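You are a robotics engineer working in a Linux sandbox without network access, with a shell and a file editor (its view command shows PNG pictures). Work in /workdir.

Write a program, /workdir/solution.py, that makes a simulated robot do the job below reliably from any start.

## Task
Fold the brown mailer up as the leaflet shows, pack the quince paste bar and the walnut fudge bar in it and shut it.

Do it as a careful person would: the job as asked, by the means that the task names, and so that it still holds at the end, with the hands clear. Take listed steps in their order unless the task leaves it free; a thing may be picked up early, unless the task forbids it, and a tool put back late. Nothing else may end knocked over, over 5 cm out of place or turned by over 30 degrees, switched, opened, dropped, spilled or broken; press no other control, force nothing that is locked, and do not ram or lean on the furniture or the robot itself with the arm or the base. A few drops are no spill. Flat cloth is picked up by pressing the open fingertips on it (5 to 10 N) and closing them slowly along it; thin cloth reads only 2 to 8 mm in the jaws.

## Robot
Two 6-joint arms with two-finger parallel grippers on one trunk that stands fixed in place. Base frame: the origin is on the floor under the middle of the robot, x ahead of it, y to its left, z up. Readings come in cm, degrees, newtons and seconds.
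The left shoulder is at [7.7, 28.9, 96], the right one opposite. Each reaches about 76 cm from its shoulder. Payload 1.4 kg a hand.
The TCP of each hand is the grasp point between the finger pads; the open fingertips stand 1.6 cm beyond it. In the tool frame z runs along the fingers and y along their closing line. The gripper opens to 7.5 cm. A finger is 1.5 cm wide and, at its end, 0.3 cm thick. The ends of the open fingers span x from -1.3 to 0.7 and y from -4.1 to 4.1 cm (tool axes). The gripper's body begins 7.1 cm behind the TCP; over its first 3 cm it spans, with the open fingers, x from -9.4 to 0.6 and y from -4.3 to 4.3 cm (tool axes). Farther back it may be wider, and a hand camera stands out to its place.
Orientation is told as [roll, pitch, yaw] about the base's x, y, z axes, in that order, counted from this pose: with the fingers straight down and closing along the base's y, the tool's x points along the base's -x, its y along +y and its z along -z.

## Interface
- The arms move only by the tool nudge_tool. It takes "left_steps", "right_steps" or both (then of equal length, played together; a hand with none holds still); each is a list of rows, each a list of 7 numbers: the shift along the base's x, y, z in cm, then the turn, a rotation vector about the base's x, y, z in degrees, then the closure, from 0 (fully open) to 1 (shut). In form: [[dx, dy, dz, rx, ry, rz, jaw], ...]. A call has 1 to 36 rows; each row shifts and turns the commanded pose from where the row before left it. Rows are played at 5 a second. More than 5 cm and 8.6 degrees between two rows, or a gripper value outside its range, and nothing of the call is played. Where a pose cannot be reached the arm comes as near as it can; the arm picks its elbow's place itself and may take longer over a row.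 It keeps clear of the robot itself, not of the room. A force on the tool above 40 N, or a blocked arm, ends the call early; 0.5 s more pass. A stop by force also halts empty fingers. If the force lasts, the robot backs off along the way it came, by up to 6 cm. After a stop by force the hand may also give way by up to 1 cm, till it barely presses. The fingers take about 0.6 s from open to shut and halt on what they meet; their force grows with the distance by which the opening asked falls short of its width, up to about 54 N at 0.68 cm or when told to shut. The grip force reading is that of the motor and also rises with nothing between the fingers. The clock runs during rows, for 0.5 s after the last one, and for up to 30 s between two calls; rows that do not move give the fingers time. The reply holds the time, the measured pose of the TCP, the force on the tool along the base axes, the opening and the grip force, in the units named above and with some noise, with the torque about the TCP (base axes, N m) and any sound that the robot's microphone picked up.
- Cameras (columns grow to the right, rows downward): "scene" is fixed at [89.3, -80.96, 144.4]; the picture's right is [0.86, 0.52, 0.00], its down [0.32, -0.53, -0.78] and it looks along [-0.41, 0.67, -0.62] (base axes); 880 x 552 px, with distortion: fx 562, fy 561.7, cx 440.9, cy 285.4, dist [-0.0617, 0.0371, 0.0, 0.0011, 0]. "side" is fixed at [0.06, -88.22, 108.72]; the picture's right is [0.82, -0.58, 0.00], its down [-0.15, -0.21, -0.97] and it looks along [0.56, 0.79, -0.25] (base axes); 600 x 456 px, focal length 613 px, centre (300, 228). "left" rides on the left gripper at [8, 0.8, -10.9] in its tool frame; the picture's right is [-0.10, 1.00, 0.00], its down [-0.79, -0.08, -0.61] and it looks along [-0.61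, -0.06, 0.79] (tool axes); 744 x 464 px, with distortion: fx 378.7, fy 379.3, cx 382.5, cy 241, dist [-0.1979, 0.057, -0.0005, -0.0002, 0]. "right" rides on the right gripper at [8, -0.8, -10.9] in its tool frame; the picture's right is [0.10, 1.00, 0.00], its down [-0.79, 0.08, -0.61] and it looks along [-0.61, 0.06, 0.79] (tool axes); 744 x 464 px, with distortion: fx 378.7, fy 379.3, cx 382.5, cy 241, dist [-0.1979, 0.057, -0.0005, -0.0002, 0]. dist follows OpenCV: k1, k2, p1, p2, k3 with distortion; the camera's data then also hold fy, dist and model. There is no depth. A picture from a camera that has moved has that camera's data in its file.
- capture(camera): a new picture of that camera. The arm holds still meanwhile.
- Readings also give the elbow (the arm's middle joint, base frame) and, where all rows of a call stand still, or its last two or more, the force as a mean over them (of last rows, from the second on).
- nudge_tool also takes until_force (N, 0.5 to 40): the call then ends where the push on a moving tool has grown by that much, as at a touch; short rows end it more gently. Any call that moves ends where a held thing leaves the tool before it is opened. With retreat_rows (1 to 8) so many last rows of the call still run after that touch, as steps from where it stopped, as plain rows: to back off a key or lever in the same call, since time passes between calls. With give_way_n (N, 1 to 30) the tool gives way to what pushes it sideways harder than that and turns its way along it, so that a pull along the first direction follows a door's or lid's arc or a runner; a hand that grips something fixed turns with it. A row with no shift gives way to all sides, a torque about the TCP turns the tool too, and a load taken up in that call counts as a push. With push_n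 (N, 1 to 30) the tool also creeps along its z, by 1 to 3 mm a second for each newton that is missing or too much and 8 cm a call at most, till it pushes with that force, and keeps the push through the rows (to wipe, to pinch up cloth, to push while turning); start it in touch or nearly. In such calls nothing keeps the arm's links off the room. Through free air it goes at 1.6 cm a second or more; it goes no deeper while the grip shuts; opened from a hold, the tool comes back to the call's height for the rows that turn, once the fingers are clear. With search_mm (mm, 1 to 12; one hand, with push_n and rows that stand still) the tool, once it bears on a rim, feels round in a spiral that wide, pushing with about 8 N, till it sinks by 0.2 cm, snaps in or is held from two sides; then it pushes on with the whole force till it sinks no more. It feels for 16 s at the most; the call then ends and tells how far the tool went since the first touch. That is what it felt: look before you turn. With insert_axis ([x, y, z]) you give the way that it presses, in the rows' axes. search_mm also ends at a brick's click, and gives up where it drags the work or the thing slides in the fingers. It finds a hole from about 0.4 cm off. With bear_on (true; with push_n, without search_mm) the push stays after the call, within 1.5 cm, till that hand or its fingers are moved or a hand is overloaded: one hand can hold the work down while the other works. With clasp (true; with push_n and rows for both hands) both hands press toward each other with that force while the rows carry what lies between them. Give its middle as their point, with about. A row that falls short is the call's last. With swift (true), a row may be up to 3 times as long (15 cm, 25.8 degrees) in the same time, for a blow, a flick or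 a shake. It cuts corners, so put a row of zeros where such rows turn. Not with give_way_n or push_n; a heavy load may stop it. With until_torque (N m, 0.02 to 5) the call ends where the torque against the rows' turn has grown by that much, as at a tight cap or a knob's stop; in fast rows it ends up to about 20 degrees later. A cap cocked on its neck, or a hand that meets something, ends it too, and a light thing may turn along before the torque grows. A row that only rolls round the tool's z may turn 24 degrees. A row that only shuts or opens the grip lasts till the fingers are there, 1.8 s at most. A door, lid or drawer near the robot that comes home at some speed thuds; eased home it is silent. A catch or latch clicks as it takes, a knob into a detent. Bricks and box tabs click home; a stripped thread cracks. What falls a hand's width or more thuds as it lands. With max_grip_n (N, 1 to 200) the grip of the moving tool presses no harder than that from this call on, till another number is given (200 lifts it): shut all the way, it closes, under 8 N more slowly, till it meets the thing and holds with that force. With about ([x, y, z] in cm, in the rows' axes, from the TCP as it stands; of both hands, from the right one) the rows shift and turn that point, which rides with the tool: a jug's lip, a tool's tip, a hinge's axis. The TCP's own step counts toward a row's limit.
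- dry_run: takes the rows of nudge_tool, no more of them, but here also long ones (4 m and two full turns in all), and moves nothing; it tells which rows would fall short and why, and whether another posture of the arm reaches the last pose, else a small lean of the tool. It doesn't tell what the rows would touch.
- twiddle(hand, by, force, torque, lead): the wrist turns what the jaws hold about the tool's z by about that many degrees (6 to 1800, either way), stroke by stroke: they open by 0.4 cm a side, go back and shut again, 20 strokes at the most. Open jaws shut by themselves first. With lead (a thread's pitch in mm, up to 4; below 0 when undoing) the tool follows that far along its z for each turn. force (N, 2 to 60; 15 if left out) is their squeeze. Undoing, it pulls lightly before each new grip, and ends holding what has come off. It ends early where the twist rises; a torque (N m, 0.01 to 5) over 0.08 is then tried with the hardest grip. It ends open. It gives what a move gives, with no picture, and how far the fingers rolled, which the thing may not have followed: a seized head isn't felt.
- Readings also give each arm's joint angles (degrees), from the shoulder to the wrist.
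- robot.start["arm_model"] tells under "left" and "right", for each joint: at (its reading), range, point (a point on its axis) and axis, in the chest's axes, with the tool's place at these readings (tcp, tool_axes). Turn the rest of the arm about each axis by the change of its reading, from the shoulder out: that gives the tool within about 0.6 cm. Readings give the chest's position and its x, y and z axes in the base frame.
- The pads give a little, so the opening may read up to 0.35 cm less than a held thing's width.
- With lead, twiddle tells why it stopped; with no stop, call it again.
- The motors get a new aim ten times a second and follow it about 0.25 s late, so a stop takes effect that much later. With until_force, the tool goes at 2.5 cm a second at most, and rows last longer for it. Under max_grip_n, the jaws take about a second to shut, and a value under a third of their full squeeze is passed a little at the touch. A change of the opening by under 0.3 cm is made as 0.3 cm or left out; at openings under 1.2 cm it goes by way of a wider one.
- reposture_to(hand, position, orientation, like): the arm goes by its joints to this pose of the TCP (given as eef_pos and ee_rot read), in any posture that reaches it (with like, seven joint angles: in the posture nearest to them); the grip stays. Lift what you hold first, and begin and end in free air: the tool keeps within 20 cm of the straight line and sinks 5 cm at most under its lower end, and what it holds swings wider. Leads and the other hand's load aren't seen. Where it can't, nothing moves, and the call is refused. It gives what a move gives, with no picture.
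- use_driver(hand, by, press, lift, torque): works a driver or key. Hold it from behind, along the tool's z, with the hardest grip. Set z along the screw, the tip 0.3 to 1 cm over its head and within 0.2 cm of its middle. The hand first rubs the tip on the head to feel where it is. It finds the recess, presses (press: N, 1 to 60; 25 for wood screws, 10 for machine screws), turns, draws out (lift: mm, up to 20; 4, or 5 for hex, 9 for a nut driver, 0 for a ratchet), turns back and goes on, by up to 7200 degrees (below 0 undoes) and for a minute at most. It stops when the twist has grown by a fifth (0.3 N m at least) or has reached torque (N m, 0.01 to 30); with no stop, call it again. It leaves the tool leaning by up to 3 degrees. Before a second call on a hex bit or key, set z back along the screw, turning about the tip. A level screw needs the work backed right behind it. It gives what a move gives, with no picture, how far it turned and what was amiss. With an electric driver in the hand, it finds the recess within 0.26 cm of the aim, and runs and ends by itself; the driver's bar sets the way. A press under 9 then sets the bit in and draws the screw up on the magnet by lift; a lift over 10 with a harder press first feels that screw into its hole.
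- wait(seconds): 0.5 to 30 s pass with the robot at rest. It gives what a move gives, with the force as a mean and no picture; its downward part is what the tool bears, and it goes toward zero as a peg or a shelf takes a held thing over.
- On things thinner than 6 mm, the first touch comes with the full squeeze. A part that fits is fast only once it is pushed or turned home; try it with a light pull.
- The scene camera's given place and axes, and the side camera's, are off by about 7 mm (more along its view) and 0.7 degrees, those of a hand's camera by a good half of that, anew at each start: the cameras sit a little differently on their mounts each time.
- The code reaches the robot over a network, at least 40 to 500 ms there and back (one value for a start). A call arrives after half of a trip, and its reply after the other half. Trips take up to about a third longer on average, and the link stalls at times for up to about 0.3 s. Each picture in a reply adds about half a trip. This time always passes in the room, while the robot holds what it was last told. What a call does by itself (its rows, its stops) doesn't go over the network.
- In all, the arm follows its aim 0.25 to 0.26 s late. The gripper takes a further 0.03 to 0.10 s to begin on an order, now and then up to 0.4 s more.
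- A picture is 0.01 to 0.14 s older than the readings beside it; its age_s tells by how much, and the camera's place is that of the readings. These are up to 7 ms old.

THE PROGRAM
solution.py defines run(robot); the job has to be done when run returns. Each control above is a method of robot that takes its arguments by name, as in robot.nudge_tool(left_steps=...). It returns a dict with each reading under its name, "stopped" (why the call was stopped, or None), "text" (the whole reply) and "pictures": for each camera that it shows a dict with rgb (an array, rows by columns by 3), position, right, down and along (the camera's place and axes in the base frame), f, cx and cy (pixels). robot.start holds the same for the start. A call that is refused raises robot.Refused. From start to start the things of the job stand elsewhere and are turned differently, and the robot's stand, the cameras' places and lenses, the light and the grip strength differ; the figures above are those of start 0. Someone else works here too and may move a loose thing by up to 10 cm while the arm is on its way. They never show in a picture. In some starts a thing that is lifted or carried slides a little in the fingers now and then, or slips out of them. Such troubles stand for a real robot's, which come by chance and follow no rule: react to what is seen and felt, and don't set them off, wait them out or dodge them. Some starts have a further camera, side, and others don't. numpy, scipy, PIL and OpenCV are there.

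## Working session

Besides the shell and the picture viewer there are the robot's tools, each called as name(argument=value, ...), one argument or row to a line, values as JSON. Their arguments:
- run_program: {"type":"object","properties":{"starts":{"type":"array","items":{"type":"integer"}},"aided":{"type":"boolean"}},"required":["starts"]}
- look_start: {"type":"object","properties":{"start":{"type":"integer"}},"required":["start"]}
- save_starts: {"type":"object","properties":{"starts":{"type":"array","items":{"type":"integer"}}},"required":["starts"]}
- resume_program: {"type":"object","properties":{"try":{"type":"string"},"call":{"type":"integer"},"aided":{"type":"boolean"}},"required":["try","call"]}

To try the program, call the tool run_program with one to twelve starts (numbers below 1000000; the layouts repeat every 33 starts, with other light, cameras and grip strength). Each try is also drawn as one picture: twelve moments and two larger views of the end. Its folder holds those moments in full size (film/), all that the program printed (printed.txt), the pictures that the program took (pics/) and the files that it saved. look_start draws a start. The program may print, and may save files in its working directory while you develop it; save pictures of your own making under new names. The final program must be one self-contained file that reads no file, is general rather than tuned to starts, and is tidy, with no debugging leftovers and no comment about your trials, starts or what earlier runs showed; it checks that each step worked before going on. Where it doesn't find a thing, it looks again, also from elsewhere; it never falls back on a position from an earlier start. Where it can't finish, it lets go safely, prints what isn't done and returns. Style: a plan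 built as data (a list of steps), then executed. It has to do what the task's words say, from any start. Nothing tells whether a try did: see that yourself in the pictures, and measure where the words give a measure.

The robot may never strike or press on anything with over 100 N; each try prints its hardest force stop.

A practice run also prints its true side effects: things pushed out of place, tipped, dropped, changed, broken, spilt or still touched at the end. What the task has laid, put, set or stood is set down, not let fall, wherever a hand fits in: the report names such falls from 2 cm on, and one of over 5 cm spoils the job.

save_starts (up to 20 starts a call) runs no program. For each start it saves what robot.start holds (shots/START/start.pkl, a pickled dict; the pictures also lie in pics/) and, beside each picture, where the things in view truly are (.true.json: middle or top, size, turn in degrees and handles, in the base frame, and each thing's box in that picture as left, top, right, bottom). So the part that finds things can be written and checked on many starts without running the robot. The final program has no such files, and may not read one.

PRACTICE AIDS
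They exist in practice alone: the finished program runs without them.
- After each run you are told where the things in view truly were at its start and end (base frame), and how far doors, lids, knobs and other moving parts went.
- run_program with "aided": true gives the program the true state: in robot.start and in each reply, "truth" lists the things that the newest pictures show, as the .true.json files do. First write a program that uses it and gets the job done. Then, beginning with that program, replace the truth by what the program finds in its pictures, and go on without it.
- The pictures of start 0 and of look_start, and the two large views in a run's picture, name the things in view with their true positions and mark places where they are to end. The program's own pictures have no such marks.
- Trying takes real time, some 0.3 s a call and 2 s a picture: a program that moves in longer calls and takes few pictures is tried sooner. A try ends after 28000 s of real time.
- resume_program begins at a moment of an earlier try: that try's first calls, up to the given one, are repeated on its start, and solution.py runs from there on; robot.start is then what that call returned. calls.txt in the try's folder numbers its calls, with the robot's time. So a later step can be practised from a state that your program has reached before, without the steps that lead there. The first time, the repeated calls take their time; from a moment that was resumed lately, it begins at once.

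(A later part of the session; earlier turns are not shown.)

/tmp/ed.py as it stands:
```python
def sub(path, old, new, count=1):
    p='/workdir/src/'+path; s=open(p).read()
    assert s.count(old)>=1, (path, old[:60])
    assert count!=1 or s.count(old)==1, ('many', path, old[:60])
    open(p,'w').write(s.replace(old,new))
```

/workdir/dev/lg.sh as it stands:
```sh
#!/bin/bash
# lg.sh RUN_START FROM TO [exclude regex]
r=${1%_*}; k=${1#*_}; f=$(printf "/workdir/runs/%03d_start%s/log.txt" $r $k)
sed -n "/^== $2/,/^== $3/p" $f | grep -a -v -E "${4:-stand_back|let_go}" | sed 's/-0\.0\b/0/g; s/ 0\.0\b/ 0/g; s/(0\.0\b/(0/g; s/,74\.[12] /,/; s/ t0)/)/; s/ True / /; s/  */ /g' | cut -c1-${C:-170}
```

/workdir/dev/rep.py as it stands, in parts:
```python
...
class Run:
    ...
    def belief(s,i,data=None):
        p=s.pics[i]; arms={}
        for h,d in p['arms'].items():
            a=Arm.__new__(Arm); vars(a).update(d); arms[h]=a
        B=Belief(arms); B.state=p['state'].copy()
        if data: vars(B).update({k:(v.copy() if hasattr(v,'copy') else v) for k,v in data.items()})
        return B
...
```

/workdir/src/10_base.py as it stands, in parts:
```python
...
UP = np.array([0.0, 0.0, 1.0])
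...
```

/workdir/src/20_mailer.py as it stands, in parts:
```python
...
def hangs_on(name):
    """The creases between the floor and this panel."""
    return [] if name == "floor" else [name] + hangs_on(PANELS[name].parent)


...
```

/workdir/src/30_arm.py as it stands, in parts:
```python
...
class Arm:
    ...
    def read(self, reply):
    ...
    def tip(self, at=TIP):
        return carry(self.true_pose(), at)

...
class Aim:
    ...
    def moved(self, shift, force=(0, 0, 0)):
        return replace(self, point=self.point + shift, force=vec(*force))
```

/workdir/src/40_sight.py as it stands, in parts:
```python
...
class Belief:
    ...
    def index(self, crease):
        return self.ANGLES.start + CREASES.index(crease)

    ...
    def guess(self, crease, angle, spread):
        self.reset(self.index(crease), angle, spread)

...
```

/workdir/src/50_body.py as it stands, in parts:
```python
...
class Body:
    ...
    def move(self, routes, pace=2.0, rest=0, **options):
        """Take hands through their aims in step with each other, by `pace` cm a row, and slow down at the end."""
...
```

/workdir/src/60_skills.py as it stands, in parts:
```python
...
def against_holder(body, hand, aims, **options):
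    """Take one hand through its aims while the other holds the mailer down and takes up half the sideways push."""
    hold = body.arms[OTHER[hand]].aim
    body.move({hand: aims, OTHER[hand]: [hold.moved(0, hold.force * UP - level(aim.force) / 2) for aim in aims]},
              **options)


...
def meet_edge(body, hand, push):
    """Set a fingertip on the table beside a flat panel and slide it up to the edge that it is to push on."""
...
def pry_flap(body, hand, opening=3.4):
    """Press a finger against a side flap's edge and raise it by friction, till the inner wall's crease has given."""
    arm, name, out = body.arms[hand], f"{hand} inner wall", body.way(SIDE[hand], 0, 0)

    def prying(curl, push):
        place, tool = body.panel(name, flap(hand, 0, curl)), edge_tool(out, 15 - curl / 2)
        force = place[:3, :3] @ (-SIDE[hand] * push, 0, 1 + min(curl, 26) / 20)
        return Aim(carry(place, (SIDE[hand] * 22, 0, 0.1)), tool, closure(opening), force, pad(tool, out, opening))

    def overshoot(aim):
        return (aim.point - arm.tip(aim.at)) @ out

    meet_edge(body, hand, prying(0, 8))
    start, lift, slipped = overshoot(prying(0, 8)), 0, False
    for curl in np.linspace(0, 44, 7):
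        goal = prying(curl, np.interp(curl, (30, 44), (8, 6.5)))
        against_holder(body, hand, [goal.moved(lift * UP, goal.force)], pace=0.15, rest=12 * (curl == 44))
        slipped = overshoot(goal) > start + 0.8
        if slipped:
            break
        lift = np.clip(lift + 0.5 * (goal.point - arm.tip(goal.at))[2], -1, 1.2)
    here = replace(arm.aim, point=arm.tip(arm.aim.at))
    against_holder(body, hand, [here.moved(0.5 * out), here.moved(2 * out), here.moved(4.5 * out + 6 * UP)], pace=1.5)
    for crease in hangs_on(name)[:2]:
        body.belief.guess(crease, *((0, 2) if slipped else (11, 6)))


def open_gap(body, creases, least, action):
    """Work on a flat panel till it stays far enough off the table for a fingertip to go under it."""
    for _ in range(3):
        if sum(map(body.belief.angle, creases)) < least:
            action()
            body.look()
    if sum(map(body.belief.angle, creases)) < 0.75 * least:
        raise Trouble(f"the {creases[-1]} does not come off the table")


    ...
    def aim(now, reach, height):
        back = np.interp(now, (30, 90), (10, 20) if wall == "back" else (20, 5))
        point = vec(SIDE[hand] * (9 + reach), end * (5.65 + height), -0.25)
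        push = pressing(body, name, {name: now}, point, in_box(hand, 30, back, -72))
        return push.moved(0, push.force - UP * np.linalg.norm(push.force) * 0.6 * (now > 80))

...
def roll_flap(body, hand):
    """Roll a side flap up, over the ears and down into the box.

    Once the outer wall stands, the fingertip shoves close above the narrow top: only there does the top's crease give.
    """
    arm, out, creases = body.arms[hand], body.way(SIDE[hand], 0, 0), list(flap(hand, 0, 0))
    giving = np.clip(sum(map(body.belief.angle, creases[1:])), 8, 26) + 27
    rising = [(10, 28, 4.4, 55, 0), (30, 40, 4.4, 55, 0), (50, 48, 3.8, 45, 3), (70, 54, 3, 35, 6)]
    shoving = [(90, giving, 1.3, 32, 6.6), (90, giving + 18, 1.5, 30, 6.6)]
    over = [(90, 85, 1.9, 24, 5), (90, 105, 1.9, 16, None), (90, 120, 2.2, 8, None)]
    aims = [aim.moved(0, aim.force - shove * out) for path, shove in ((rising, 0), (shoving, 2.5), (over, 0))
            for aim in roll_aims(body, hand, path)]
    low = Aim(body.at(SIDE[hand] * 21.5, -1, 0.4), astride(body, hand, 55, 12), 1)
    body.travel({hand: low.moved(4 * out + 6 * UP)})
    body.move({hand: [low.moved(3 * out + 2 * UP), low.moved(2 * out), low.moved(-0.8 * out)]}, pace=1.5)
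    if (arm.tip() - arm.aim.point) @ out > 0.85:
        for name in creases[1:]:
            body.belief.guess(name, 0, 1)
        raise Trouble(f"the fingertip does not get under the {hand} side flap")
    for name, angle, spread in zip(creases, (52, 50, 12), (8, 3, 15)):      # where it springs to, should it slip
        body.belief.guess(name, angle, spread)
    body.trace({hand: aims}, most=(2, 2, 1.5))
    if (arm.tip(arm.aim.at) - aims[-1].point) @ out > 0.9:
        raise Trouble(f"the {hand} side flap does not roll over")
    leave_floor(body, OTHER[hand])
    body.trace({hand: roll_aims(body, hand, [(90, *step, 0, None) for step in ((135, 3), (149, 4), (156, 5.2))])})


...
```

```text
truly, at the end (base frame, cm): brown mailer middle [40.0, -0.6, 74.1], turned -96.0 degrees; quince paste bar middle [40.6, -0.6, 75.2], turned -96.0 degrees; brown mailer inside top [40.4, -0.6, 74.3], turned -96.0 degrees; walnut fudge bar middle [39.8, -0.7, 77.0], turned -95.0 degrees; brown mailer right wall top middle [39.0, -9.5, 80.2], turned to 92.8 degrees (shut 90.0, open 0.0); brown mailer left wall top middle [41.0, 8.4, 80.2], turned to 92.9 degrees (shut 90.0, open 0.0); brown mailer right front ear middle [35.9, -9.2, 77.1], turned to 89.5 degrees (shut 90.0, open 0.0); brown mailer right outer wall middle [39.0, -9.9, 77.2], turned to 89.6 degrees (shut 90.0, open 0.0); brown mailer right lid wing middle [39.2, -8.8, 77.8], turned to 89.0 degrees (shut 90.0, open 0.0); brown mailer left front ear middle [37.9, 8.7, 77.1], turned to 89.5 degrees (shut 90.0, open 0.0); brown mailer right inner wall middle [39.1, -9.2, 77.2], turned to 86.5 degrees (shut 90.0, open 0.0); brown mailer left outer wall middle [41.1, 8.7, 77.2], turned to 89.6 degrees (shut 90.0,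 open 0.0); brown mailer left lid wing middle [41.0, 7.6, 77.8], turned to 89.0 degrees (shut 90.0, open 0.0); brown mailer right back ear middle [42.1, -9.9, 77.0], turned to 89.5 degrees (shut 90.0, open 0.0); brown mailer left inner wall middle [41.0, 8.0, 77.2], turned to 86.4 degrees (shut 90.0, open 0.0); brown mailer left back ear middle [44.1, 8.0, 77.0], turned to 89.5 degrees (shut 90.0, open 0.0)
truly, parts that move: brown mailer left front ear turns from 90 (shut) to 0 (open) degrees: -0 at the start, -8.2 to 153 on the way, 89.5 at the end; brown mailer left wall top turns from 90 (shut) to 0 (open) degrees: 0 at the start, -0.1 to 99.5 on the way, 92.9 at the end; brown mailer left outer wall turns from 90 (shut) to 0 (open) degrees: -0 at the start, -0 to 90.4 on the way, 89.6 at the end; brown mailer left inner wall turns from 90 (shut) to 0 (open) degrees: 0 at the start, 0 to 105.7 on the way, 86.4 at the end; brown mailer left back ear turns from 90 (shut) to 0 (open) degrees: 0 at the start, -51.3 to 148.8 on the way, 89.5 at the end; brown mailer right wall top turns from 90 (shut) to 0 (open) degrees: 0 at the start, -1.4 to 97.5 on the way, 92.8 at the end; brown mailer right outer wall turns from 90 (shut) to 0 (open) degrees: -0 at the start, -0 to 90.5 on the way, 89.6 at the end; brown mailer right inner wall turns from 90 (shut) to 0 (open) degrees: 0 at the start, 0 to 110.3 on the way, 86.5 at the end
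pack the quince paste bar: the quince paste bar is not in the jaws
The mailer is folded, packed and shut.
END 18.1 call 541 t1122 cpu33 pics 122 M(40.0,-0.6,74.1 y-96 t0) err(0.5 0.4 -0.4) Ltop=90/93 Lin=90/86 Rtop=89/93 Rin=90/86
tries 3.2 7.2 12.2

start 156: the program ran to its end; ended at 1262 s after 547 calls; force stops 0; side effects: none; picture: runs/083_start156/film.png
truly, at the start (base frame, cm): brown mailer middle [41.2, 0.1, 74.1], turned 112.0 degrees; quince paste bar middle [46.5, 38.3, 74.9], turned 5.0 degrees; brown mailer inside top [40.8, -0.1, 74.3], turned 112.0 degrees; walnut fudge bar middle [31.2, -32.3, 74.8], turned -98.0 degrees; brown mailer right inner wall middle [34.0, 17.8, 74.1], turned to 0.0 degrees (shut 90.0, open 0.0); brown mailer left back ear middle [37.6, -13.8, 74.1], turned to 0.0 degrees (shut 90.0, open 0.0); brown mailer right wall top middle [35.2, 14.7, 74.1], turned to 0.0 degrees (shut 90.0, open 0.0); brown mailer right outer wall middle [36.5, 11.5, 74.1], turned to -0.0 degrees (shut 90.0, open 0.0); brown mailer left lid wing middle [29.1, -16.2, 74.1], turned to 0.0 degrees (shut 90.0, open 0.0); brown mailer right front ear middle [44.8, 13.9, 74.1], turned to -0.0 degrees (shut 90.0, open 0.0); brown mailer left outer wall middle [45.9, -11.4, 74.1], turned to -0.0 degrees (shut 90.0, open 0.0); brown mailer left wall top middle [47.2, -14.6, 74.1], turned to 0.0 degrees (shut 90.0, open 0.0); brown mailer right back ear middle [28.9, 7.5, 74.1], turned to 0.0 degrees (shut 90.0, open 0.0); brown mailer left inner wall middle [48.4, -17.6, 74.1], turned to 0.0 degrees (shut 90.0, open 0.0); brown mailer back wall middle [33.1, -3.2, 74.1], turned to -0.0 degrees (shut 90.0, open 0.0); brown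 mailer lid middle [25.2, -6.5, 74.1], turned to -0.0 degrees (shut 90.0, open 0.0)
truly, at the end (base frame, cm): brown mailer middle [39.0, -0.6, 74.1], turned -84.0 degrees; quince paste bar middle [39.5, -0.7, 75.2], turned -87.0 degrees; brown mailer inside top [39.4, -0.5, 74.3], turned -84.0 degrees; walnut fudge bar middle [38.6, -0.7, 77.0], turned -86.0 degrees; brown mailer left wall top middle [38.1, 8.4, 80.2], turned to 93.1 degrees (shut 90.0, open 0.0); brown mailer right wall top middle [39.9, -9.6, 80.2], turned to 92.9 degrees (shut 90.0, open 0.0); brown mailer left front ear middle [35.0, 8.1, 77.1], turned to 89.5 degrees (shut 90.0, open 0.0); brown mailer right front ear middle [36.8, -9.9, 77.1], turned to 89.5 degrees (shut 90.0, open 0.0); brown mailer left outer wall middle [38.1, 8.7, 77.2], turned to 89.6 degrees (shut 90.0, open 0.0); brown mailer left lid wing middle [38.3, 7.6, 77.8], turned to 89.0 degrees (shut 90.0, open 0.0); brown mailer left inner wall middle [38.2, 8.0, 77.2], turned to 86.3 degrees (shut 90.0, open 0.0); brown mailer right outer wall middle [40.0, -9.9, 77.2], turned to 89.6 degrees (shut 90.0, open 0.0); brown mailer right lid wing middle [39.9, -8.8, 77.8], turned to 89.4 degrees (shut 90.0, open 0.0); brown mailer right inner wall middle [39.9, -9.2, 77.2], turned to 86.4 degrees (shut 90.0, open 0.0); brown mailer left back ear middle [41.2, 8.7, 77.0], turned to 89.5 degrees (shut 90.0, open 0.0); brown mailer right back ear middle [43.0, -9.2, 77.0], turned to 89.5 degrees (shut 90.0, open 0.0)
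truly, parts that move: brown mailer right inner wall turns from 90 (shut) to 0 (open) degrees: 0 at the start, 0 to 110.2 on the way, 86.4 at the end; brown mailer left back ear turns from 90 (shut) to 0 (open) degrees: 0 at the start, -49.7 to 150 on the way, 89.5 at the end; brown mailer right wall top turns from 90 (shut) to 0 (open) degrees: 0 at the start, 0 to 97.8 on the way, 92.9 at the end; brown mailer right outer wall turns from 90 (shut) to 0 (open) degrees: -0 at the start, -0 to 90.4 on the way, 89.6 at the end; brown mailer left lid wing turns from 90 (shut) to 0 (open) degrees: 0 at the start, -0.2 to 149.3 on the way, 89 at the end; brown mailer right front ear turns from 90 (shut) to 0 (open) degrees: -0 at the start, -13.9 to 161.3 on the way, 89.5 at the end; brown mailer left outer wall turns from 90 (shut) to 0 (open) degrees: -0 at the start, -0.1 to 90.4 on the way, 89.6 at the end; brown mailer left wall top turns from 90 (shut) to 0 (open) degrees: 0 at the start, 0 to 99.5 on the way, 93.1 at the end
The mailer is folded, packed and shut.
END 18.1 call 547 t1260 cpu32 pics 126 M(39.0,-0.6,74.1 y-84 t0) err(0.3 0.4 -0.3) Ltop=90/93 Lin=90/86 Rtop=90/93 Rin=90/86
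tries 3.2 3.3 7.2
```

```bash
cd /workdir; rm -rf dev/src_083; cp -r src dev/src_083; python3 dev/pries.py 83 | cut -c1-150; C=150 dev/lg.sh 83_114 10.1 10.3 "stand_back|let_go|stroke_wall|straighten|hold_" | head -80
```

```text
83_114 10.1 pry7 pk14+25 set-2+8(2,2) 10.1 pry6 pk13+45 set1+20(.,1) 10.1 pry4 pk6+39 set1+20(5,5) | e0.0 0,1,20 | e-0.1 10,5,27 | e0.0 31,8,32
83_114 | e0.0 52,33,78 | e-0.2 52,33,78 | e0.0 52,33,78
83_114 | e0.5 52,33,78 | e-0.2 52,33,78 | e0.0 52,33,78
83_122 10.1 pry7 pk15+22 set-1+6(2,2) 10.1 pry7 pk13+35 set0+16(8,8) | e0.0 0,0,16 | e0.0 10,6,23 | e0.0 32,9,28
83_122 11.1 pry7 pk15+31 set-1+12(4,9) | e0.6 1,-1,12 | e0.0 12,7,21 | e0.0 35,10,25
83_131 10.1 pry7 pk14+26 set0+8(.,2) 10.1 pry6 pk15+44 set3+18(-1,23) | e0.0 0,3,18 | e0.0 10,7,25 | e0.0 28,10,32
83_131 11.1 pry7 pk15+28 set-1+10(2,5) | e0.6 0,0,10 | e0.0 12,7,19 | e0.0 36,8,19
83_132 10.1 pry7 pk17+27 set3+9(.,.) | e0.0 0,3,9 | e0.0 12,10,17 | e0.0 34,13,20
83_132 11.1 pry7 pk15+29 set-1+10(2,7) | e0.0 0,1,12 | e0.0 12,7,20 | e0.0 36,9,22
83_133 10.1 pry7 pk16+28 set2+10(7,6) | e0.5 0,2,10 | e0.1 10,10,19 | e0.0 33,12,22
83_133 11.1 pry7 pk17+24 set3+8(.,11) | e0.0 0,5,9 | e0.0 11,12,16 | e0.0 34,12,16
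83_134 10.1 pry7 pk15+22 set-2+7(3,3) | e0.0 0,1,10 | e0.0 12,8,17 | e0.0 38,8,17
83_134 11.1 pry7 pk14+28 set-1+10(4,5) | e0.0 0,-1,10
83_134 | e0.5 0,1,12 | e0.0 12,7,19 | e0.0 37,8,20
83_136 10.1 pry6 pk15+16 set-2+3(.,.) 10.1 pry7 pk14+31 set0+13(8,6) | e0.0 0,0,13 | e-0.3 12,7,22 | e0.0 34,8,24
83_136 11.1 pry7 pk14+28 set2+10(.,.) | e0.0 0,2,10 | e0.0 12,9,18 | e0.0 35,11,20
83_139 10.1 pry7 pk14+22 set-1+7(2,2) 10.1 pry7 pk13+36 set1+17(9,8) | e0.0 0,1,17 | e0.0 11,6,24 | e0.0 33,8,28
83_139 11.1 pry7 pk15+26 set2+9(.,.) | e0.0 0,4,10 | e0.0 12,9,16 | e0.0 35,12,19
83_141 10.1 pry7 pk15+23 set-2+7(3,3) | e0.0 0,1,10
83_141 | e0.5 0,1,10 | e0.3 12,7,17 | e0.0 37,10,20
83_141 11.1 pry7 pk16+24 set1+7(.,1) 11.1 pry7 pk14+37 set4+18(9,10) | e0.0 0,4,18 | e-0.2 10,8,23 | e0.0 30,11,28
83_143 10.1 pry7 pk15+28 set-1+10(3,5) | e0.0 0,1,12 | e0.0 12,8,21 | e0.0 36,8,21
83_143 11.1 pry7 pk15+29 set-1+11(4,5) | e0.0 0,1,13 | e0.0 12,7,20 | e0.0 36,9,22
83_145 10.1 pry7 pk15+31 set-1+12(5,5) | e0.0 0,1,13 | e0.0 12,7,22 | e0.0 34,7,22
83_145 11.1 pry7 pk15+21 set3+9(.,.) | e0.0 0,4,9 | e0.0 12,11,18 | e0.0 35,13,20
83_156 10.1 pry7 pk14+28 set2+10(6,6) | e0.0 0,2,10 | e0.0 12,9,18 | e0.0 33,11,21
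83_156 11.1 pry7 pk18+25 set4+8(.,.) | e0.0 0,4,8 | e0.0 11,12,17 | e0.0 34,14,19
== 10.1 fold and lock the right side wall call 255 t476 M(41.5,-0.2,y-90) err(-0.4 0.1 0.1) Lfear=92/84
 266 meet_edge r(23.5 -0.2 6.8) 
 267 meet_edge r(23.3 -0.1 0.7) 
 268 meet_edge r(22.0 0 0)F(9 -3 3) l(-1.7 -0.7 0.8)e(0.3 -0.4 0.5)F(-4 -0 23) 
 269 pry_flap r(22.0 0 0.1)F(9 -0 1) l(-1.7 -0.7 0.8)e(0.3 -0.4 0.5)F(-5 -1 24) 
 270 pry_flap r(21.9 0 0.9)F(10 1 -1) l(-1.7 -0.7 0.8)e(0.3 -0.4 0.5)F(-5 -1 23) Rout=2 Rtop=2 Rin=2
 271 pry_flap r(21.7 0 1.7)F(8 1 0) l(-1.7 -0.7 0.8)e(0.3 -0.4 0.5)F(-5 -2 22) Rout=-0 Rtop=8 Rin=8
 272 pry_flap r(21.5 0 2.4)F(7 3 1) l(-1.7 -0.7 0.8)e(0.3 -0.4 0.5)F(-5 -1 22) Rtop=11 Rin=11
 273 pry_flap r(21.2 0 3.1)F(9 -0 2) l(-1.7 -0.7 0.8)e(0.3 -0.4 0.5)F(-5 -1 22) Rtop=14 Rin=15
 274 pry_flap r(20.5 -0.1 4.0)F(8 -1 4) l(-1.7 -0.7 0.8)e(0.3 -0.4 0.5)F(-3 -2 21) Rin=25
 275 pry_flap r(19.0 0.3 4.2)e(-1.3 0.3 -0.3)F(6 -1 1) l(-1.8 -0.5 0.8)e(0.2 -0.2 0.5)F(-4 -2 21) Rtop=-2 Rin=8 M(41.8,-0.1,y-88)
 276 pry_flap r(23.6 0.1 10.1) l(-2.0 -0.5 0.7)e(0 -0.2 0.4)F(-1 -1 24) Rwing=-1
 look#20 279 slr 302/324 err(-0.4 -0.1 -0.2) Lfear=92/84 Rfear=82/86 Rtop=2/-2 Rin=2/8 | 
 280 meet_edge r(23.5 -0.2 6.9) 
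 281 meet_edge r(23.3 -0.1 0.7) 
 282 meet_edge r(21.5 -0.1 0)e(-0.5 -0.1 -0.1)F(9 -1 4) l(-1.9 -0.7 0.7)e(0.2 -0.2 0.4)F(-6 -0 24) 
 283 pry_flap r(21.5 -0.1 0.1)e(-0.5 -0.1 0)F(8 -1 1) l(-1.9 -0.7 0.7)e(0.2 -0.3 0.4)F(-4 0 24) 
 284 pry_flap r(21.3 -0.2 1.0)e(-0.6 -0.2 0.1)F(8 0 1) l(-2.0 -0.7 0.7)e(0.2 -0.2 0.4)F(-6 -1 23) Rtop=2 Rin=14
 285 pry_flap r(21.1 -0.2 1.9)e(-0.7 -0.2 0.2)F(8 0 1) l(-2.0 -0.7 0.7)e(0.2 -0.2 0.4)F(-4 -1 23) Rtop=5 Rin=19
 286 pry_flap r(20.7 -0.2 2.7)e(-0.9 -0.2 0.4)F(7 -0 2) l(-1.9 -0.7 0.7)e(0.2 -0.2 0.4)F(-5 -2 23) Rtop=9 Rin=25
 287 pry_flap r(20.3 -0.1 3.3)e(-1.0 -0.1 0.4)F(8 -1 3) l(-2.0 -0.7 0.8)e(0.2 -0.2 0.5)F(-5 0 22) Rtop=11 Rin=30
 288 pry_flap r(19.0 -0.1 3.7)e(-1.8 -0.1 0.1)F(6 -3 4) l(-1.9 -0.7 0.7)e(0.2 -0.2 0.4)F(-5 -2 22) Rtop=13 Rin=45
 289 pry_flap r(23.6 -0.3 9.4) l(-2.1 -0.7 0.7)e(0 -0.3 0.4)F(-1 -0 22) Rtop=1 Rin=20
 look#21 292 slr 258/346 err(-0.4 0.1 -0.2) Lfear=92/84 Rfear=82/86 Rin=1/20 | 
 293 meet_edge r(23.5 -0.2 6.9) 
 294 meet_edge r(23.2 -0.2 0.7) 
 295 meet_edge r(21.4 -0.1 0)e(-0.6 -0.1 -0.1)F(8 -2 2) l(-1.8 -0.7 0.8)e(0.2 -0.2 0.5)F(-4 -2 22) Rtop=-2 Rin=14
 296 pry_flap r(21.4 -0.1 0.1)e(-0.6 -0.1 0)F(8 -0 1) l(-1.8 -0.7 0.8)e(0.2 -0.2 0.5)F(-5 -1 22) 
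 297 pry_flap r(20.7 -0.1 1.6)e(-1.3 -0.1 0.7)F(7 -0 2) l(-1.7 -0.7 0.8)e(0.2 -0.3 0.5)F(-5 -2 21) Rtop=3 Rin=29
 298 pry_flap r(20.4 -0.1 1.9)e(-1.4 -0.1 0.6)F(7 -2 2) l(-1.8 -0.7 0.8)e(0.2 -0.3 0.5)F(-5 -0 22) Rin=33
 299 pry_flap r(20.0 -0.2 2.6)e(-1.6 -0.2 0.6)F(6 -1 3) l(-1.7 -0.7 0.8)e(0.2 -0.3 0.5)F(-4 -1 21) Rtop=6 Rin=39
 300 pry_flap r(24.8 -0.4 8.3) l(-1.9 -0.7 0.7)e(0.1 -0.3 0.4)F(-1 -0 23) Rtop=1 Rin=20
 look#22 303 slr 299/348 err(-0.4 0 -0.2) Lfear=92/84 Rfear=82/86 Rtop=5/1 Rin=5/20 | 
 304 roll_flap r(25.6 -1.3 6.3) 
 305 roll_flap r(21.0 -1.1 0.3) 
 306 roll_flap r(19.4 -1.7 3.8)e(-0.1 -0.7 -0.2) Rout=10 Rtop=5 Rin=27
 307 roll_flap r(16.8 -1.3 7.5) Rout=31 Rtop=8 Rin=32
 308 roll_flap r(13.0 -0.7 9.5) bwall=84 Rbear=82 Rout=54 Rin=35
 309 roll_flap r(9.7 -1.1 9.1) Rfear=88 Rbear=87 Rout=79 Rin=30
 310 roll_flap r(7.5 -1.2 8.7)e(-1.0 -0.2 0.6) Rfear=90 Rbear=90 Rout=90 Rtop=12 Rin=37
 311 roll_flap r(7.2 -1.2 8.4)e(-0.7 -0.2 0.5)F(2 0 5) Rtop=15 Rin=45
 312 roll_flap r(8.1 -1.0 6.2)e(1.1 0 -0.9)F(-0 -1 5) Rbear=88 Rout=84 Rtop=18 Rin=108
 313 roll_flap r(7.1 -1.1 5.8)e(0.2 -0.1 -0.6) Rtop=12 Rin=113
 314 roll_flap r(6.7 -1.3 5.4) Rout=86 Rin=119
 315 ease_off l(-4.1 -5.8 11.3) 
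 316 leave_floor l(-18.1 -5.5 11.5) 
 317 roll_flap r(5.6 -1.4 4.4)e(-0.8 -0.4 -0.1) Rout=88 Rin=127 M(41.8,0.6,y-88)
 318 roll_flap r(5.7 -0.9 3.3)e(-0.8 0.1 0.2) Rbear=90 Rout=90 Rtop=14 Rin=134
 319 roll_flap r(5.8 -0.6 2.4)e(-0.6 0.4 0.6) Rtop=17 M(41.9,0.3,y-88)
 320 close_wall r(7.5 -0.6 1.6)e(-0.4 0.4 0.3) Rtop=15 M(41.9,0.0,y-87)
 321 close_wall r(8.7 -0.7 1.4)w0.85 g36 Rtop=58 Rin=122 M(41.7,0.2,74.4 y-88 t1)
 look#23 352 slr 679/825 err(-0.3 -0.4 0.2) Lfear=90/84 Rfear=80/86 Rtop=73/33 Rin=112/78 | 
 look#24 356 slr 686/825 err(-0.3 -0.4 0.2) fwall=84/87 Lfear=88/84 Rfear=80/86 Rbear=78/81 Rtop=70/33 Rin=120/78 | 
== 10.2 fold and lock the right side wall call 356 t656 M(41.3,0.0,y-89) err(-0.3 -0.4 0.2) fwall=84/87 Lfear=88/84 Rfear=80/86 Rbear=78/81 Rtop=70/33
 360 roll_flap r(25.7 -0.9 6.2) 
 361 roll_flap r(21.0 -0.9 0.2) 
 362 roll_flap r(19.4 -1.6 4.0)e(-0.2 -0.6 -0.1) 
 363 roll_flap r(16.6 -0.9 7.9) 
 364 roll_flap r(13.0 -1.1 9.2) 
 365 roll_flap r(9.8 -1.5 8.7)e(0 -0.5 -0.4) 
 366 roll_flap r(7.5 -2.4 7.2)e(-0.6 -1.4 -0.6) Rin=81
 367 roll_flap r(7.7 -1.5 7.0)e(0.1 -0.5 -0.5) Rin=83
 368 roll_flap r(8.2 -0.9 6.8)e(1.2 0.1 -0.3) 
 369 roll_flap r(7.2 -0.9 6.6)F(3 -3 4) bwall=87 Rfear=88 Rbear=120 Rout=81 Rtop=24 Rin=90
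 370 roll_flap r(6.6 -0.9 6.4)e(-0.2 0.1 0.7)F(4 -3 6) bwall=91 lid=-6 Rbear=132 Rout=86
 371 ease_off l(-4.3 -5.7 11.1)e(-0.2 -0.3 -0.5) lid=-3 Rbear=130 Rtop=25 Rin=89 M(41.5,0.3,y-89)
 372 leave_floor l(-18.2 -5.4 11.4) 
 373 roll_flap r(5.4 -1.3 4.3)e(-1.0 -0.3 -0.2) bwall=87 Rbear=89 Rtop=41 Rin=103 M(41.4,0.7,y-89)
 374 roll_flap r(5.6 -0.9 3.2)e(-0.8 0.1 0.1) Rout=88 Rtop=43 Rin=108
 375 roll_flap r(6.3 -0.8 1.9) Rin=111 M(41.4,-0.3,y-88)
 376 close_wall r(7.9 -0.9 1.3) 
 377 close_wall r(8.9 -1.0 1.0)w0.85 g26 Rfear=90 Rout=90 Rtop=58 Rin=121
 look#25 408 slr 655/806 err(-0.3 -0.4 0.1) Lfear=88/84 Lbear=77/80 Rfear=78/86 Rbear=78/82 Rtop=73/33 Rin=112/78 | 
 look#26 412 slr 665/785 err(-0.3 -0.3 0) Lbear=77/80 Rfear=78/86 Rbear=78/82 Rtop=69/33 Rin=110/78 | 
== 10.3 fold and lock the right side wall call 412 t754 M(40.4,-0.4,y-89) err(-0.3 -0.3 0) Lbear=77/80 Rfear=78/86 Rbear=78/82 Rtop=69/33 Rin=110/78
```

```bash
cd /workdir; cat dev/rolls.py; python3 dev/rolls.py 83 5 10 | cut -c1-230
```

```text
#!/usr/bin/env python3
"""rolls.py RUN: every first roll of a side flap, as tip(u,z) and (outer,top,inner)"""
import sys,glob,re
for f in sorted(glob.glob('/workdir/runs/%03d_start*/log.txt'%int(sys.argv[1]))):
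    st={}; out=None; tag=''; prev=''
    for l in open(f,errors='ignore'):
        if l.startswith('=='): tag=l.split()[1]; continue
        for k,v in re.findall(r'(\w+)=(-?\d+)(?![/\d])',l): st[k]=int(v)
        w=l.split()
        if len(w)>2 and w[1]=='roll_flap' and tag.endswith('.1'):
            h=w[2][0].upper(); a=tuple(st.get(h+n,0) for n in('out','top','in'))
            if out is None: out=[f.split('/')[-2][4:].replace('start','')+h,'set%d+%d'%a[1:]]; n=0
            n+=1; p=re.match(r'.\((\S+) (\S+) (\S+?)\)',' '.join(w[2:]))
            if int(sys.argv[2])<=n<=int(sys.argv[3]): out.append('(%.1f,%.1f)%d,%d,%d'%(abs(float(p[1])),float(p[3]),*a))
        elif out and 'EXTRA' not in l and w[1] not in('ease_off','leave_floor'): print(*out); out=None
114R set1+20 (13.0,9.5)54,8,35 (9.7,9.1)79,8,30 (7.5,8.7)90,12,37 (7.2,8.4)90,15,45 (8.1,6.2)84,18,108 (7.1,5.8)84,12,113
122R set0+16 (13.0,9.3)57,9,28 (9.9,8.9)81,6,23 (7.6,8.4)90,19,34 (7.2,7.9)90,34,34 (7.7,6.4)84,80,34 (7.0,6.0)87,87,29
122L set-1+12 (13.0,9.4)60,10,23 (9.9,8.9)84,6,19 (7.8,8.3)90,24,29 (7.4,7.8)90,40,29 (7.5,6.6)88,75,29 (6.9,5.8)88,90,24
131R set3+18 (13.1,9.5)50,12,35 (9.6,9.1)79,9,28 (7.4,8.4)90,17,39 (7.1,7.9)90,26,42 (7.8,6.5)82,69,44 (6.7,5.8)86,77,46
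131L set-1+10 (13.0,9.5)60,8,19 (9.9,8.8)83,5,16 (7.9,8.5)90,21,25 (7.5,8.0)90,36,25 (7.7,6.4)86,84,23 (8.2,5.5)86,95,23
132R set3+9 (13.0,9.6)58,13,20 (9.9,8.7)82,10,16 (7.6,8.4)90,23,25 (7.3,8.2)90,34,25 (7.6,6.6)85,81,25 (7.0,5.9)88,96,21
132L set-1+10 (13.1,9.4)60,9,22 (9.9,8.8)84,5,17 (7.8,8.5)90,23,26 (7.5,8.2)90,34,26 (7.7,6.3)86,88,24 (7.0,6.0)86,93,22
133R set2+10 (13.1,9.6)57,12,22 (9.9,8.8)81,9,17 (7.4,8.4)90,25,27 (7.2,8.1)90,35,27 (7.7,6.3)84,86,27 (6.9,6.0)87,92,24
133L set3+8 (12.9,9.3)59,12,16 (9.9,9.0)81,10,14 (7.6,8.5)90,24,22 (7.2,8.1)90,37,22 (7.8,6.4)83,89,20 (6.9,5.9)88,96,18
134R set-2+7 (13.0,9.5)61,8,17 (9.8,8.8)84,5,14 (7.8,8.4)90,24,24 (7.4,8.0)90,37,24 (7.7,6.4)85,90,21 (7.0,6.0)89,95,19
134L set-1+10
136R set0+13 (13.1,9.5)58,8,24 (9.9,8.8)82,6,19 (7.6,8.4)90,20,29 (7.3,8.1)90,30,29 (7.7,6.5)85,79,29 (6.9,6.1)88,87,27
136L set2+10 (13.0,9.5)58,11,20 (9.9,8.8)83,8,16 (7.8,8.4)90,23,26 (7.4,7.9)90,37,26 (7.7,6.3)85,86,24 (7.1,6.0)89,91,21
139R set1+17 (13.1,9.4)56,8,28 (9.7,8.9)83,6,23 (7.7,8.4)90,18,35 (7.3,8.1)90,31,35 (7.7,6.4)84,76,35 (6.8,5.9)90,86,31
139L set2+9 (13.0,9.6)59,12,19 (9.9,8.8)83,8,14 (8.0,8.5)90,23,23 (7.5,7.9)90,41,23 (7.5,6.6)88,82,23 (6.9,6.0)88,96,20
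141R set-2+7
141L set4+18 (13.1,9.4)54,11,30 (9.9,9.0)79,10,25 (7.5,8.4)90,19,36 (7.2,8.1)90,27,38 (7.8,6.6)82,67,41 (7.0,6.0)88,82,35
143R set-1+10 (13.1,9.4)60,8,21 (9.9,8.8)83,5,17 (7.8,8.5)90,21,27 (7.5,8.2)90,29,27 (7.5,6.6)86,77,27 (7.0,5.9)90,91,23
143L set-1+11 (13.1,9.5)60,9,22 (9.9,8.8)84,5,17 (8.0,8.4)90,22,27 (7.4,7.8)90,42,27 (7.7,6.5)86,82,25 (7.0,6.0)89,94,23
145R set-1+12 (13.1,9.5)57,7,22 (9.8,8.8)81,6,19 (7.6,8.4)90,18,29 (7.3,8.1)90,28,29 (7.6,6.5)83,79,29 (6.9,6.0)89,86,26
145L set3+9 (13.1,9.3)58,13,20 (9.9,8.8)82,9,16 (7.6,8.4)90,26,24 (7.3,8.1)90,36,24 (7.8,6.3)82,87,24 (6.9,6.0)87,93,20
156R set2+10 (13.1,9.4)57,11,21 (9.9,9.0)81,9,17 (7.6,8.5)90,21,26 (7.3,8.1)90,34,26 (7.8,6.4)84,87,24 (6.9,6.0)87,92,22
156L set4+8 (13.0,9.4)59,14,19 (10.0,8.9)81,11,15 (7.6,8.4)90,25,23 (7.2,8.0)90,38,23 (7.6,6.6)86,79,23 (7.1,6.0)86,92,20
```

```bash
cd /workdir; C=170 dev/lg.sh 83_134 11.1 11.2 "stand_back|straighten|hold_|meet_edge" | tail -12; C=170 dev/lg.sh 83_141 10.1 10.2 "stand_back|straighten|hold_|meet_edge" | tail -12
```

```text
 344 roll_flap l(-25.6 -1.1 6.3) 
 EXTRA 345 nudge_tool {'stopped in row 7 (left hand)': 'the force on the tool passed its limit at 40 N (the readings are from after the stop); the commanded pose is now t
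 345 roll_flap l(-23.1 -1.0 0.4) 
fold and lock the left side wall: the move was cut short (stopped in row 7 (left hand): the force on the tool passed its limit at 40 N (the readings are from after the st
 346 let_go l(-23.1 -1.0 0.4) 
 347 let_go r(1.8 -0.6 0.7) 
 348 let_go l(-22.7 -1.0 1.0)e(0.4 0 0.6) 
 349 let_go l(-31.1 -3.1 5.9) 
 350 let_go r(1.6 -0.5 0.9) 
 351 let_go r(3.7 -5.1 9.1)e(0.5 -0.5 -0.7) 
 look#26 356 slr 864/893 err(0.6 0 -0.2) Ltop=3/-1 Lin=5/10 Rtop=90/93 Rin=90/86 | 
== 11.2 fold and lock the left side wall call 356 t763 M(41.3,1.0,y-87) err(0.6 0 -0.2) Ltop=3/-1 Lin=5/10 Rtop=90/93 Rin=90/86
 280 roll_flap r(25.4 -1.2 6.1) M(41.0,0.0,y-88)
 EXTRA 281 nudge_tool {'stopped in row 8 (right hand)': 'the force on the tool passed its limit at 40 N (the readings are from after the stop); the commanded pose is now 
 281 roll_flap r(22.0 -1.1 0.5) Rtop=1 Rin=10
fold and lock the right side wall: the move was cut short (stopped in row 8 (right hand): the force on the tool passed its limit at 40 N (the readings are from after the 
 282 let_go l(-2.1 -0.8 0.8) 
 283 let_go r(22.2 -0.8 0.3) 
 284 let_go l(-1.6 -0.7 1.0)e(0.5 0 0.2) 
 285 let_go l(-4.5 -5.2 9.1)e(-0.6 -0.7 -0.8) 
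 286 let_go r(21.9 -0.8 0.9)e(-0.4 0 0.5) M(41.1,0.6,y-88)
 287 let_go r(30.5 -2.9 5.6) 
 look#21 292 slr 851/945 err(0.4 0.2 -0.2) Rin=3/10 | 
== 10.2 fold and lock the right side wall call 292 t621 M(41.1,0.6,y-88) err(0.4 0.2 -0.2) Rin=3/10
```

```bash
cd /workdir; cat > /tmp/e2.py <<'EOF'
exec(open('/tmp/ed.py').read())
s=open('/workdir/src/60_skills.py').read()
a=s.index("    meet_edge(body, hand, prying(0, 8))\n"); b=s.index("def open_gap")
s=s[:a]+'''    for _ in range(2):      # once more, if the finger slips off early
        meet_edge(body, hand, prying(0, 8))
        start, lift = overshoot(prying(0, 8)), 0
        for curl in np.linspace(0, 44, 7):
            goal = prying(curl, np.interp(curl, (30, 44), (8, 6.5)))
            against_holder(body, hand, [goal.moved(lift * UP, goal.force)], pace=0.15, rest=12 * (curl == 44))
            if overshoot(goal) > start + 0.8:
                break
            lift = np.clip(lift + 0.5 * (goal.point - arm.tip(goal.at))[2], -1, 1.2)
        here = replace(arm.aim, point=arm.tip(arm.aim.at))
        against_holder(body, hand, [here.moved(shift) for shift in (0.5 * out, 2 * out, 4.5 * out + 6 * UP)], pace=1.5)
        if curl == 44:
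            break
    for crease in hangs_on(name)[:2]:
        body.belief.guess(crease, 11, 6)


'''+s[b:]
open('/workdir/src/60_skills.py','w').write(s)
sub('60_skills.py','''    body.move({hand: [low.moved(3 * out + 2 * UP), low.moved(2 * out), low.moved(-0.8 * out)]}, pace=1.5)
    if (arm.tip() - arm.aim.point) @ out > 0.85:
''','''    body.move({hand: low.moved(2.5 * out + UP)}, pace=1.5)
    body.move({hand: [low.moved(2 * out), low.moved(-0.8 * out), aims[0]]}, pace=0.5)
    if (arm.tip(arm.aim.at) - arm.aim.point) @ out > 0.8:
''')
EOF
python3 /tmp/e2.py
C=190 dev/lg.sh 83_122 16.1 99 "stand_back" | cut -c1-190
```

```text
== 16.1 fold the tuck flap call 498 t990 M(41.7,0.6,y-88) err(-0.1 0.1 -0.1) Ltop=90/93 Lin=90/86 Rtop=89/93 Rin=90/86
 499 pinch_tuck r(13.9 5.7 23.2) 
 500 pinch_tuck r(0.2 6.6 18.6) 
 501 pinch_tuck r(0.1 6.6 18.1)e(0.1 0.3 -0.6)w0.22 g24 
 quince paste bar [43.8 0.8 75.2] y91 t0
 walnut fudge bar [43.5 1. 77. ] y93 t0
 EXTRA 502 nudge_tool {'stopped in row 28 (right hand)': 'the arm was blocked; the commanded pose is now the measured one'} stopped in row 28 (right hand): the arm was blocked; the commanded
 502 crease_tuck r(0.3 7.1 17.7)w0.22 g24 lid=-3 tuck=85 M(43.6,0.7,y-88)
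fold the tuck flap: the move was cut short (stopped in row 28 (right hand): the arm was blocked; the commanded pose is now the measured one)
 503 let_go l(-22.5 -9.5 25.7) 
 504 let_go r(0.3 7.2 17.7)w0.22 g25 
 505 let_go l(-22.5 -9.5 25.7) 
 506 let_go l(-26.9 -11.4 34.6) 
 507 let_go r(0.3 7.2 17.9) tuck=75
 508 let_go r(6.6 -0.8 18.0)e(0.1 -0.1 -0.8) lid=-6 tuck=47
 look#32 513 slr 446/467 err(-0.1 0 -0.3) tuck=14/47 Ltop=90/93 Lin=90/86 Rtop=89/93 Rin=90/86 | 
 514 turn_by_front_wall l(-0.1 -6.2 11.9)F(-4 -4 0) 
 515 turn_by_front_wall l(0.1 -5.8 2.9) 
 516 turn_by_front_wall l(-0.1 -5.8 2.5)w0.22 g27 
 quince paste bar [42.2 0.3 75.2] y90 t0
 walnut fudge bar [41.9 0.5 77. ] y91 t0
 517 turn_by_front_wall l(0.3 -7.7 2.5)e(-0.1 0.5 -0.2)w0.22 g28 M(42.0,0.2,y-89)
 518 turn_by_front_wall l(0.3 -8.3 2.4) 
 519 turn_by_front_wall l(0.2 -8.3 11.7) 
 look#33 523 slr 461/465 err(0.1 0 -0.3) tuck=14/47 Ltop=90/93 Lin=90/86 Rtop=89/93 Rin=90/86 Rwing=92/88 | 
== 16.2 fold the tuck flap call 523 t1042 M(42.0,0.2,y-89) err(0.1 0 -0.3) tuck=14/47 Ltop=90/93 Lin=90/86 Rtop=89/93 Rin=90/86 Rwing=92/88
 524 pinch_tuck r(13.8 5.3 23.3) 
 525 pinch_tuck r(0.2 6.7 19.9)e(0.2 0.5 1.1) tuck=57
 526 pinch_tuck r(0.1 6.3 18.6) lid=-4 tuck=47
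 EXTRA 527 nudge_tool {'stopped in row 28 (right hand)': 'the arm was blocked (hand on something outside); the commanded pose is now the measured one'} stopped in row 28 (right hand): the ar
 527 crease_tuck r(0.5 7.2 19.1) lid=-11 tuck=106
fold the tuck flap: the move was cut short (stopped in row 28 (right hand): the arm was blocked (hand on something outside); the commanded pose is now the measured one)
 528 let_go l(-22.0 -11.5 25.7) 
 529 let_go r(0.5 7.2 18.7) tuck=108
 530 let_go l(-22.0 -11.5 25.7) 
 531 let_go l(-26.2 -13.6 34.6) bwall=89
 532 let_go r(0.5 7.2 18.6) lid=-9 tuck=116
 533 let_go r(6.4 -1.1 17.9)e(-0.1 -0.3 -1.5) lid=-5 tuck=65
 look#34 538 slr 489/488 err(-0.1 0.1 -0.3) Ltop=90/93 Lin=90/86 Rtop=89/93 Rin=90/86 Rwing=92/88 | 
== 17.1 tip the lid forward call 538 t1075 M(42.0,0.2,y-89) err(-0.1 0.1 -0.3) Ltop=90/93 Lin=90/86 Rtop=89/93 Rin=90/86 Rwing=92/88
 539 pinch_tuck r(13.6 0.9 20.2) 
 540 pinch_tuck r(0 5.1 17.9) 
 541 pinch_tuck r(-0.1 5.3 18.2)w0.22 g24 
 542 crease_lid r(-0.1 2.1 18.2)w0.22 g24 bwall=91 lid=8 tuck=52
 543 crease_lid r(-0.1 0.4 17.8)e(-0.1 0.3 0.8)F(1 1 6)w0.22 g24 lid=16 M(41.6,0.1,y-89)
 544 crease_lid r(-0.1 -1.0 17.2)e(-0.1 0.2 0.9)F(1 1 7)w0.26 g22 lid=22
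 545 crease_lid r(-0.1 -2.1 16.7)e(-0.1 0 1.0)F(2 -1 8)w0.26 g23 lid=28 tuck=48
 547 crease_lid r(0.1 -0.3 17.4)e(0.1 0.3 0.8)w0.26 g22 lid=18 tuck=51
 548 release_tuck r(0 1.3 17.7) lid=10 tuck=55 M(41.3,0.2,y-89)
 549 release_tuck r(19.3 -7.8 19.9) 
 look#35 553 slr 517/508 err(0 0 -0.4) Ltop=90/93 Lin=90/86 Rtop=89/93 Rin=90/86 Rwing=92/88 | 
== 18.1 shut the lid call 553 t1112 M(41.3,0.2,y-89) err(0 0 -0.4) Ltop=90/93 Lin=90/86 Rtop=89/93 Rin=90/86 Rwing=92/88
 554 back_box l(-12.6 8.1 6.8)F(0 -5 2) 
 555 back_box l(1.4 8.5 4.8) 
 556 back_box l(1.3 6.4 4.3) 
 look#36 559 slr 262/258 err(-0.3 0.1 -0.4) Ltop=90/93 Lin=90/86 Rtop=89/93 Rin=90/86 Rwing=92/88 | 
 560 tuck_in r(1.4 0.6 23.2) M(41.0,0.2,y-88)
 561 tuck_in r(0 1.5 19.6) 
 562 tuck_in r(0 -1.6 17.2)e(0 0.8 0.2) l(1.4 7.0 4.4) lid=22 tuck=65
 563 tuck_in r(-0.2 -4.0 15.4)e(-0.2 0.3 0.5) l(1.5 6.8 4.1) lid=28 tuck=76
 564 tuck_in r(0 -5.9 14.0)e(0 -0.6 0.9)F(1 -1 6) l(1.5 6.8 4.0) lid=40 tuck=73
 quince paste bar [42.3 0.1 75.2] y96 t0
 walnut fudge bar [42. 0.3 77. ] y97 t0
 565 tuck_in r(0.8 -7.3 10.5)e(0.8 -2.0 -1.5)F(1 -4 4) l(1.4 7.1 4.4) lid=64 M(42.3,0.0,y-82)
 quince paste bar [43.3 0.1 75.2] y97 t0
 walnut fudge bar [42.9 0.3 77. ] y98 t0
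 566 tuck_in r(0.9 -6.4 10.1)e(0.9 -1.5 -0.8)F(4 -11 6) l(1.4 8.2 4.7)e(0 1.4 0.4)F(-0 8 -0) lid=67 M(43.2,0.0,y-81)
 quince paste bar [43.7 0.2 75.2] y98 t0
 walnut fudge bar [43.4 0.4 77. ] y100 t0
 567 tuck_in r(1.1 -5.9 10.0)e(1.1 -1.5 -0.2)F(3 -13 6) l(1.2 8.9 4.8)e(-0.3 2.0 0.5)F(0 13 -1) bwall=90 M(43.7,0.0,y-79)
 568 tuck_in r(1.3 -5.9 9.5)e(1.3 -1.6 -0.4)F(5 -17 6) l(0.9 9.3 4.9)e(-0.5 2.4 0.6)F(-0 16 2) lid=71 M(44.0,0.0,y-77)
 EXTRA 569 nudge_tool {'stopped in row 4 (left hand)': 'the arm was blocked (arm near the other arm); the commanded pose is now the measured one'} stopped in row 4 (left hand): the arm was b
 569 tuck_in r(2.0 -5.1 8.2)e(2.0 -0.5 -0.6) l(1.0 9.3 4.6)e(-0.5 2.5 0.3) bwall=91 tuck=68 M(44.1,0.3,y-76)
shut the lid: the move was cut short (stopped in row 4 (left hand): the arm was blocked (arm near the other arm); the commanded pose is now the measured one)
 570 let_go l(0.9 9.4 4.6) lid=69 tuck=72
 571 let_go r(2.0 -4.8 8.3) tuck=77
 572 let_go l(0.8 9.9 5.0)e(-0.1 0.5 0.4) lid=67 tuck=85
 quince paste bar [44. 1.4 75.2] y106 t0
 walnut fudge bar [43.7 1.5 77. ] y107 t0
 573 let_go l(-5.8 9.0 11.7)e(0 -0.7 -0.3) lid=66 M(44.2,1.2,y-71)
 quince paste bar [46.2 2.3 75.2] y106 t0
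 walnut fudge bar [45.8 2.4 77. ] y107 t0
 574 let_go r(0.8 -3.4 8.7)e(-0.7 1.0 0.3) bwall=90 lid=63 tuck=81 M(46.7,2.2,y-71)
 575 let_go r(2.0 -4.4 18.6)e(-1.1 1.7 0.5) lid=42 tuck=65
 look#37 581 slr False 86/568 err(-5.9 -1.9 -17.4) lid=10/42 tuck=54/65 Ltop=90/93 Rtop=89/93 Rwing=92/88 | 
 look#38 581 slr 491/496 err(-0.1 0.1 0.2) tuck=54/65 Ltop=90/93 Rtop=89/93 Rwing=92/88 | 
== 18.2 shut the lid call 581 t1164 M(46.7,2.2,y-71) err(-0.1 0.1 0.2) tuck=54/65 Ltop=90/93 Rtop=89/93 Rwing=92/88
 582 back_box l(-12.5 8.5 6.8) 
 583 back_box l(1.4 8.4 4.7) 
 584 back_box l(1.4 6.4 4.0)e(-0.1 0.1 -0.6) 
 look#39 587 slr 272/285 err(0 0.1 0.2) fwall=86/90 tuck=54/65 Ltop=90/93 Rtop=89/93 | 
 588 tuck_in r(1.2 -5.7 19.1)F(1 -5 -2) 
 589 tuck_in r(0 -4.7 15.4) 
 590 tuck_in r(0 -2.4 17.1) l(1.3 6.5 4.0) 
 591 tuck_in r(0 -4.4 14.4)e(0 -0.1 -0.5) l(1.4 6.3 3.9) 
 592 tuck_in r(0 -5.3 12.9) l(1.4 6.3 4.1) lid=49
 593 tuck_in r(0.1 -5.4 11.9) l(1.3 6.2 4.0) lid=53 tuck=77
 quince paste bar [46.5 2.3 75.2] y108 t0
 594 tuck_in r(0.3 -4.4 11.1)e(0.3 0.5 0.1) l(1.4 6.2 4.2) tuck=96 M(47.0,2.2,y-68)
 595 tuck_in r(0.3 -3.6 10.8)e(0.3 0.8 0.6) l(1.4 6.2 4.2) tuck=116
 596 tuck_in r(0.2 -3.4 10.5)e(0.2 0.9 0.7) l(1.4 6.2 4.2) lid=55 tuck=124
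 597 tuck_in r(0.1 -3.8 9.6)e(0.1 0.8 0.8) l(1.4 6.2 4.1) lid=61
 598 tuck_in r(-0.2 -3.9 8.6)e(-0.2 1.0 0.9) l(1.4 6.2 4.1) lid=63
 599 tuck_in r(-0.5 -4.1 8.1)e(-0.5 1.0 1.5) l(1.4 6.2 4.0) tuck=119
 600 tuck_in r(-0.4 -4.2 8.0)e(-0.4 0.9 1.4) l(1.4 6.2 3.9) 
 601 tuck_in r(0.1 -2.3 8.6)e(0.1 -0.2 -0.5) l(1.3 7.5 4.3) bwall=91 lid=76 tuck=100
 602 tuck_in r(0.2 -2.6 6.6)F(2 -4 13) lid=92 tuck=88
 603 ease_off r(0.4 -2.6 14.5) l(-4.2 9.6 9.4)e(-0.1 0.1 -0.5) 
 look#40 607 slr 519/511 err(0.1 0 -0.1) Ltop=90/93 Rtop=89/93 | 
The mailer is folded, packed and shut.
END 18.2 call 607 t1224 cpu37 pics 141 M(46.9,2.2,y-68) err(0.1 0 -0.1) Ltop=90/93 Rtop=89/93
tries 7.2 12.2 16.2 18.2
```

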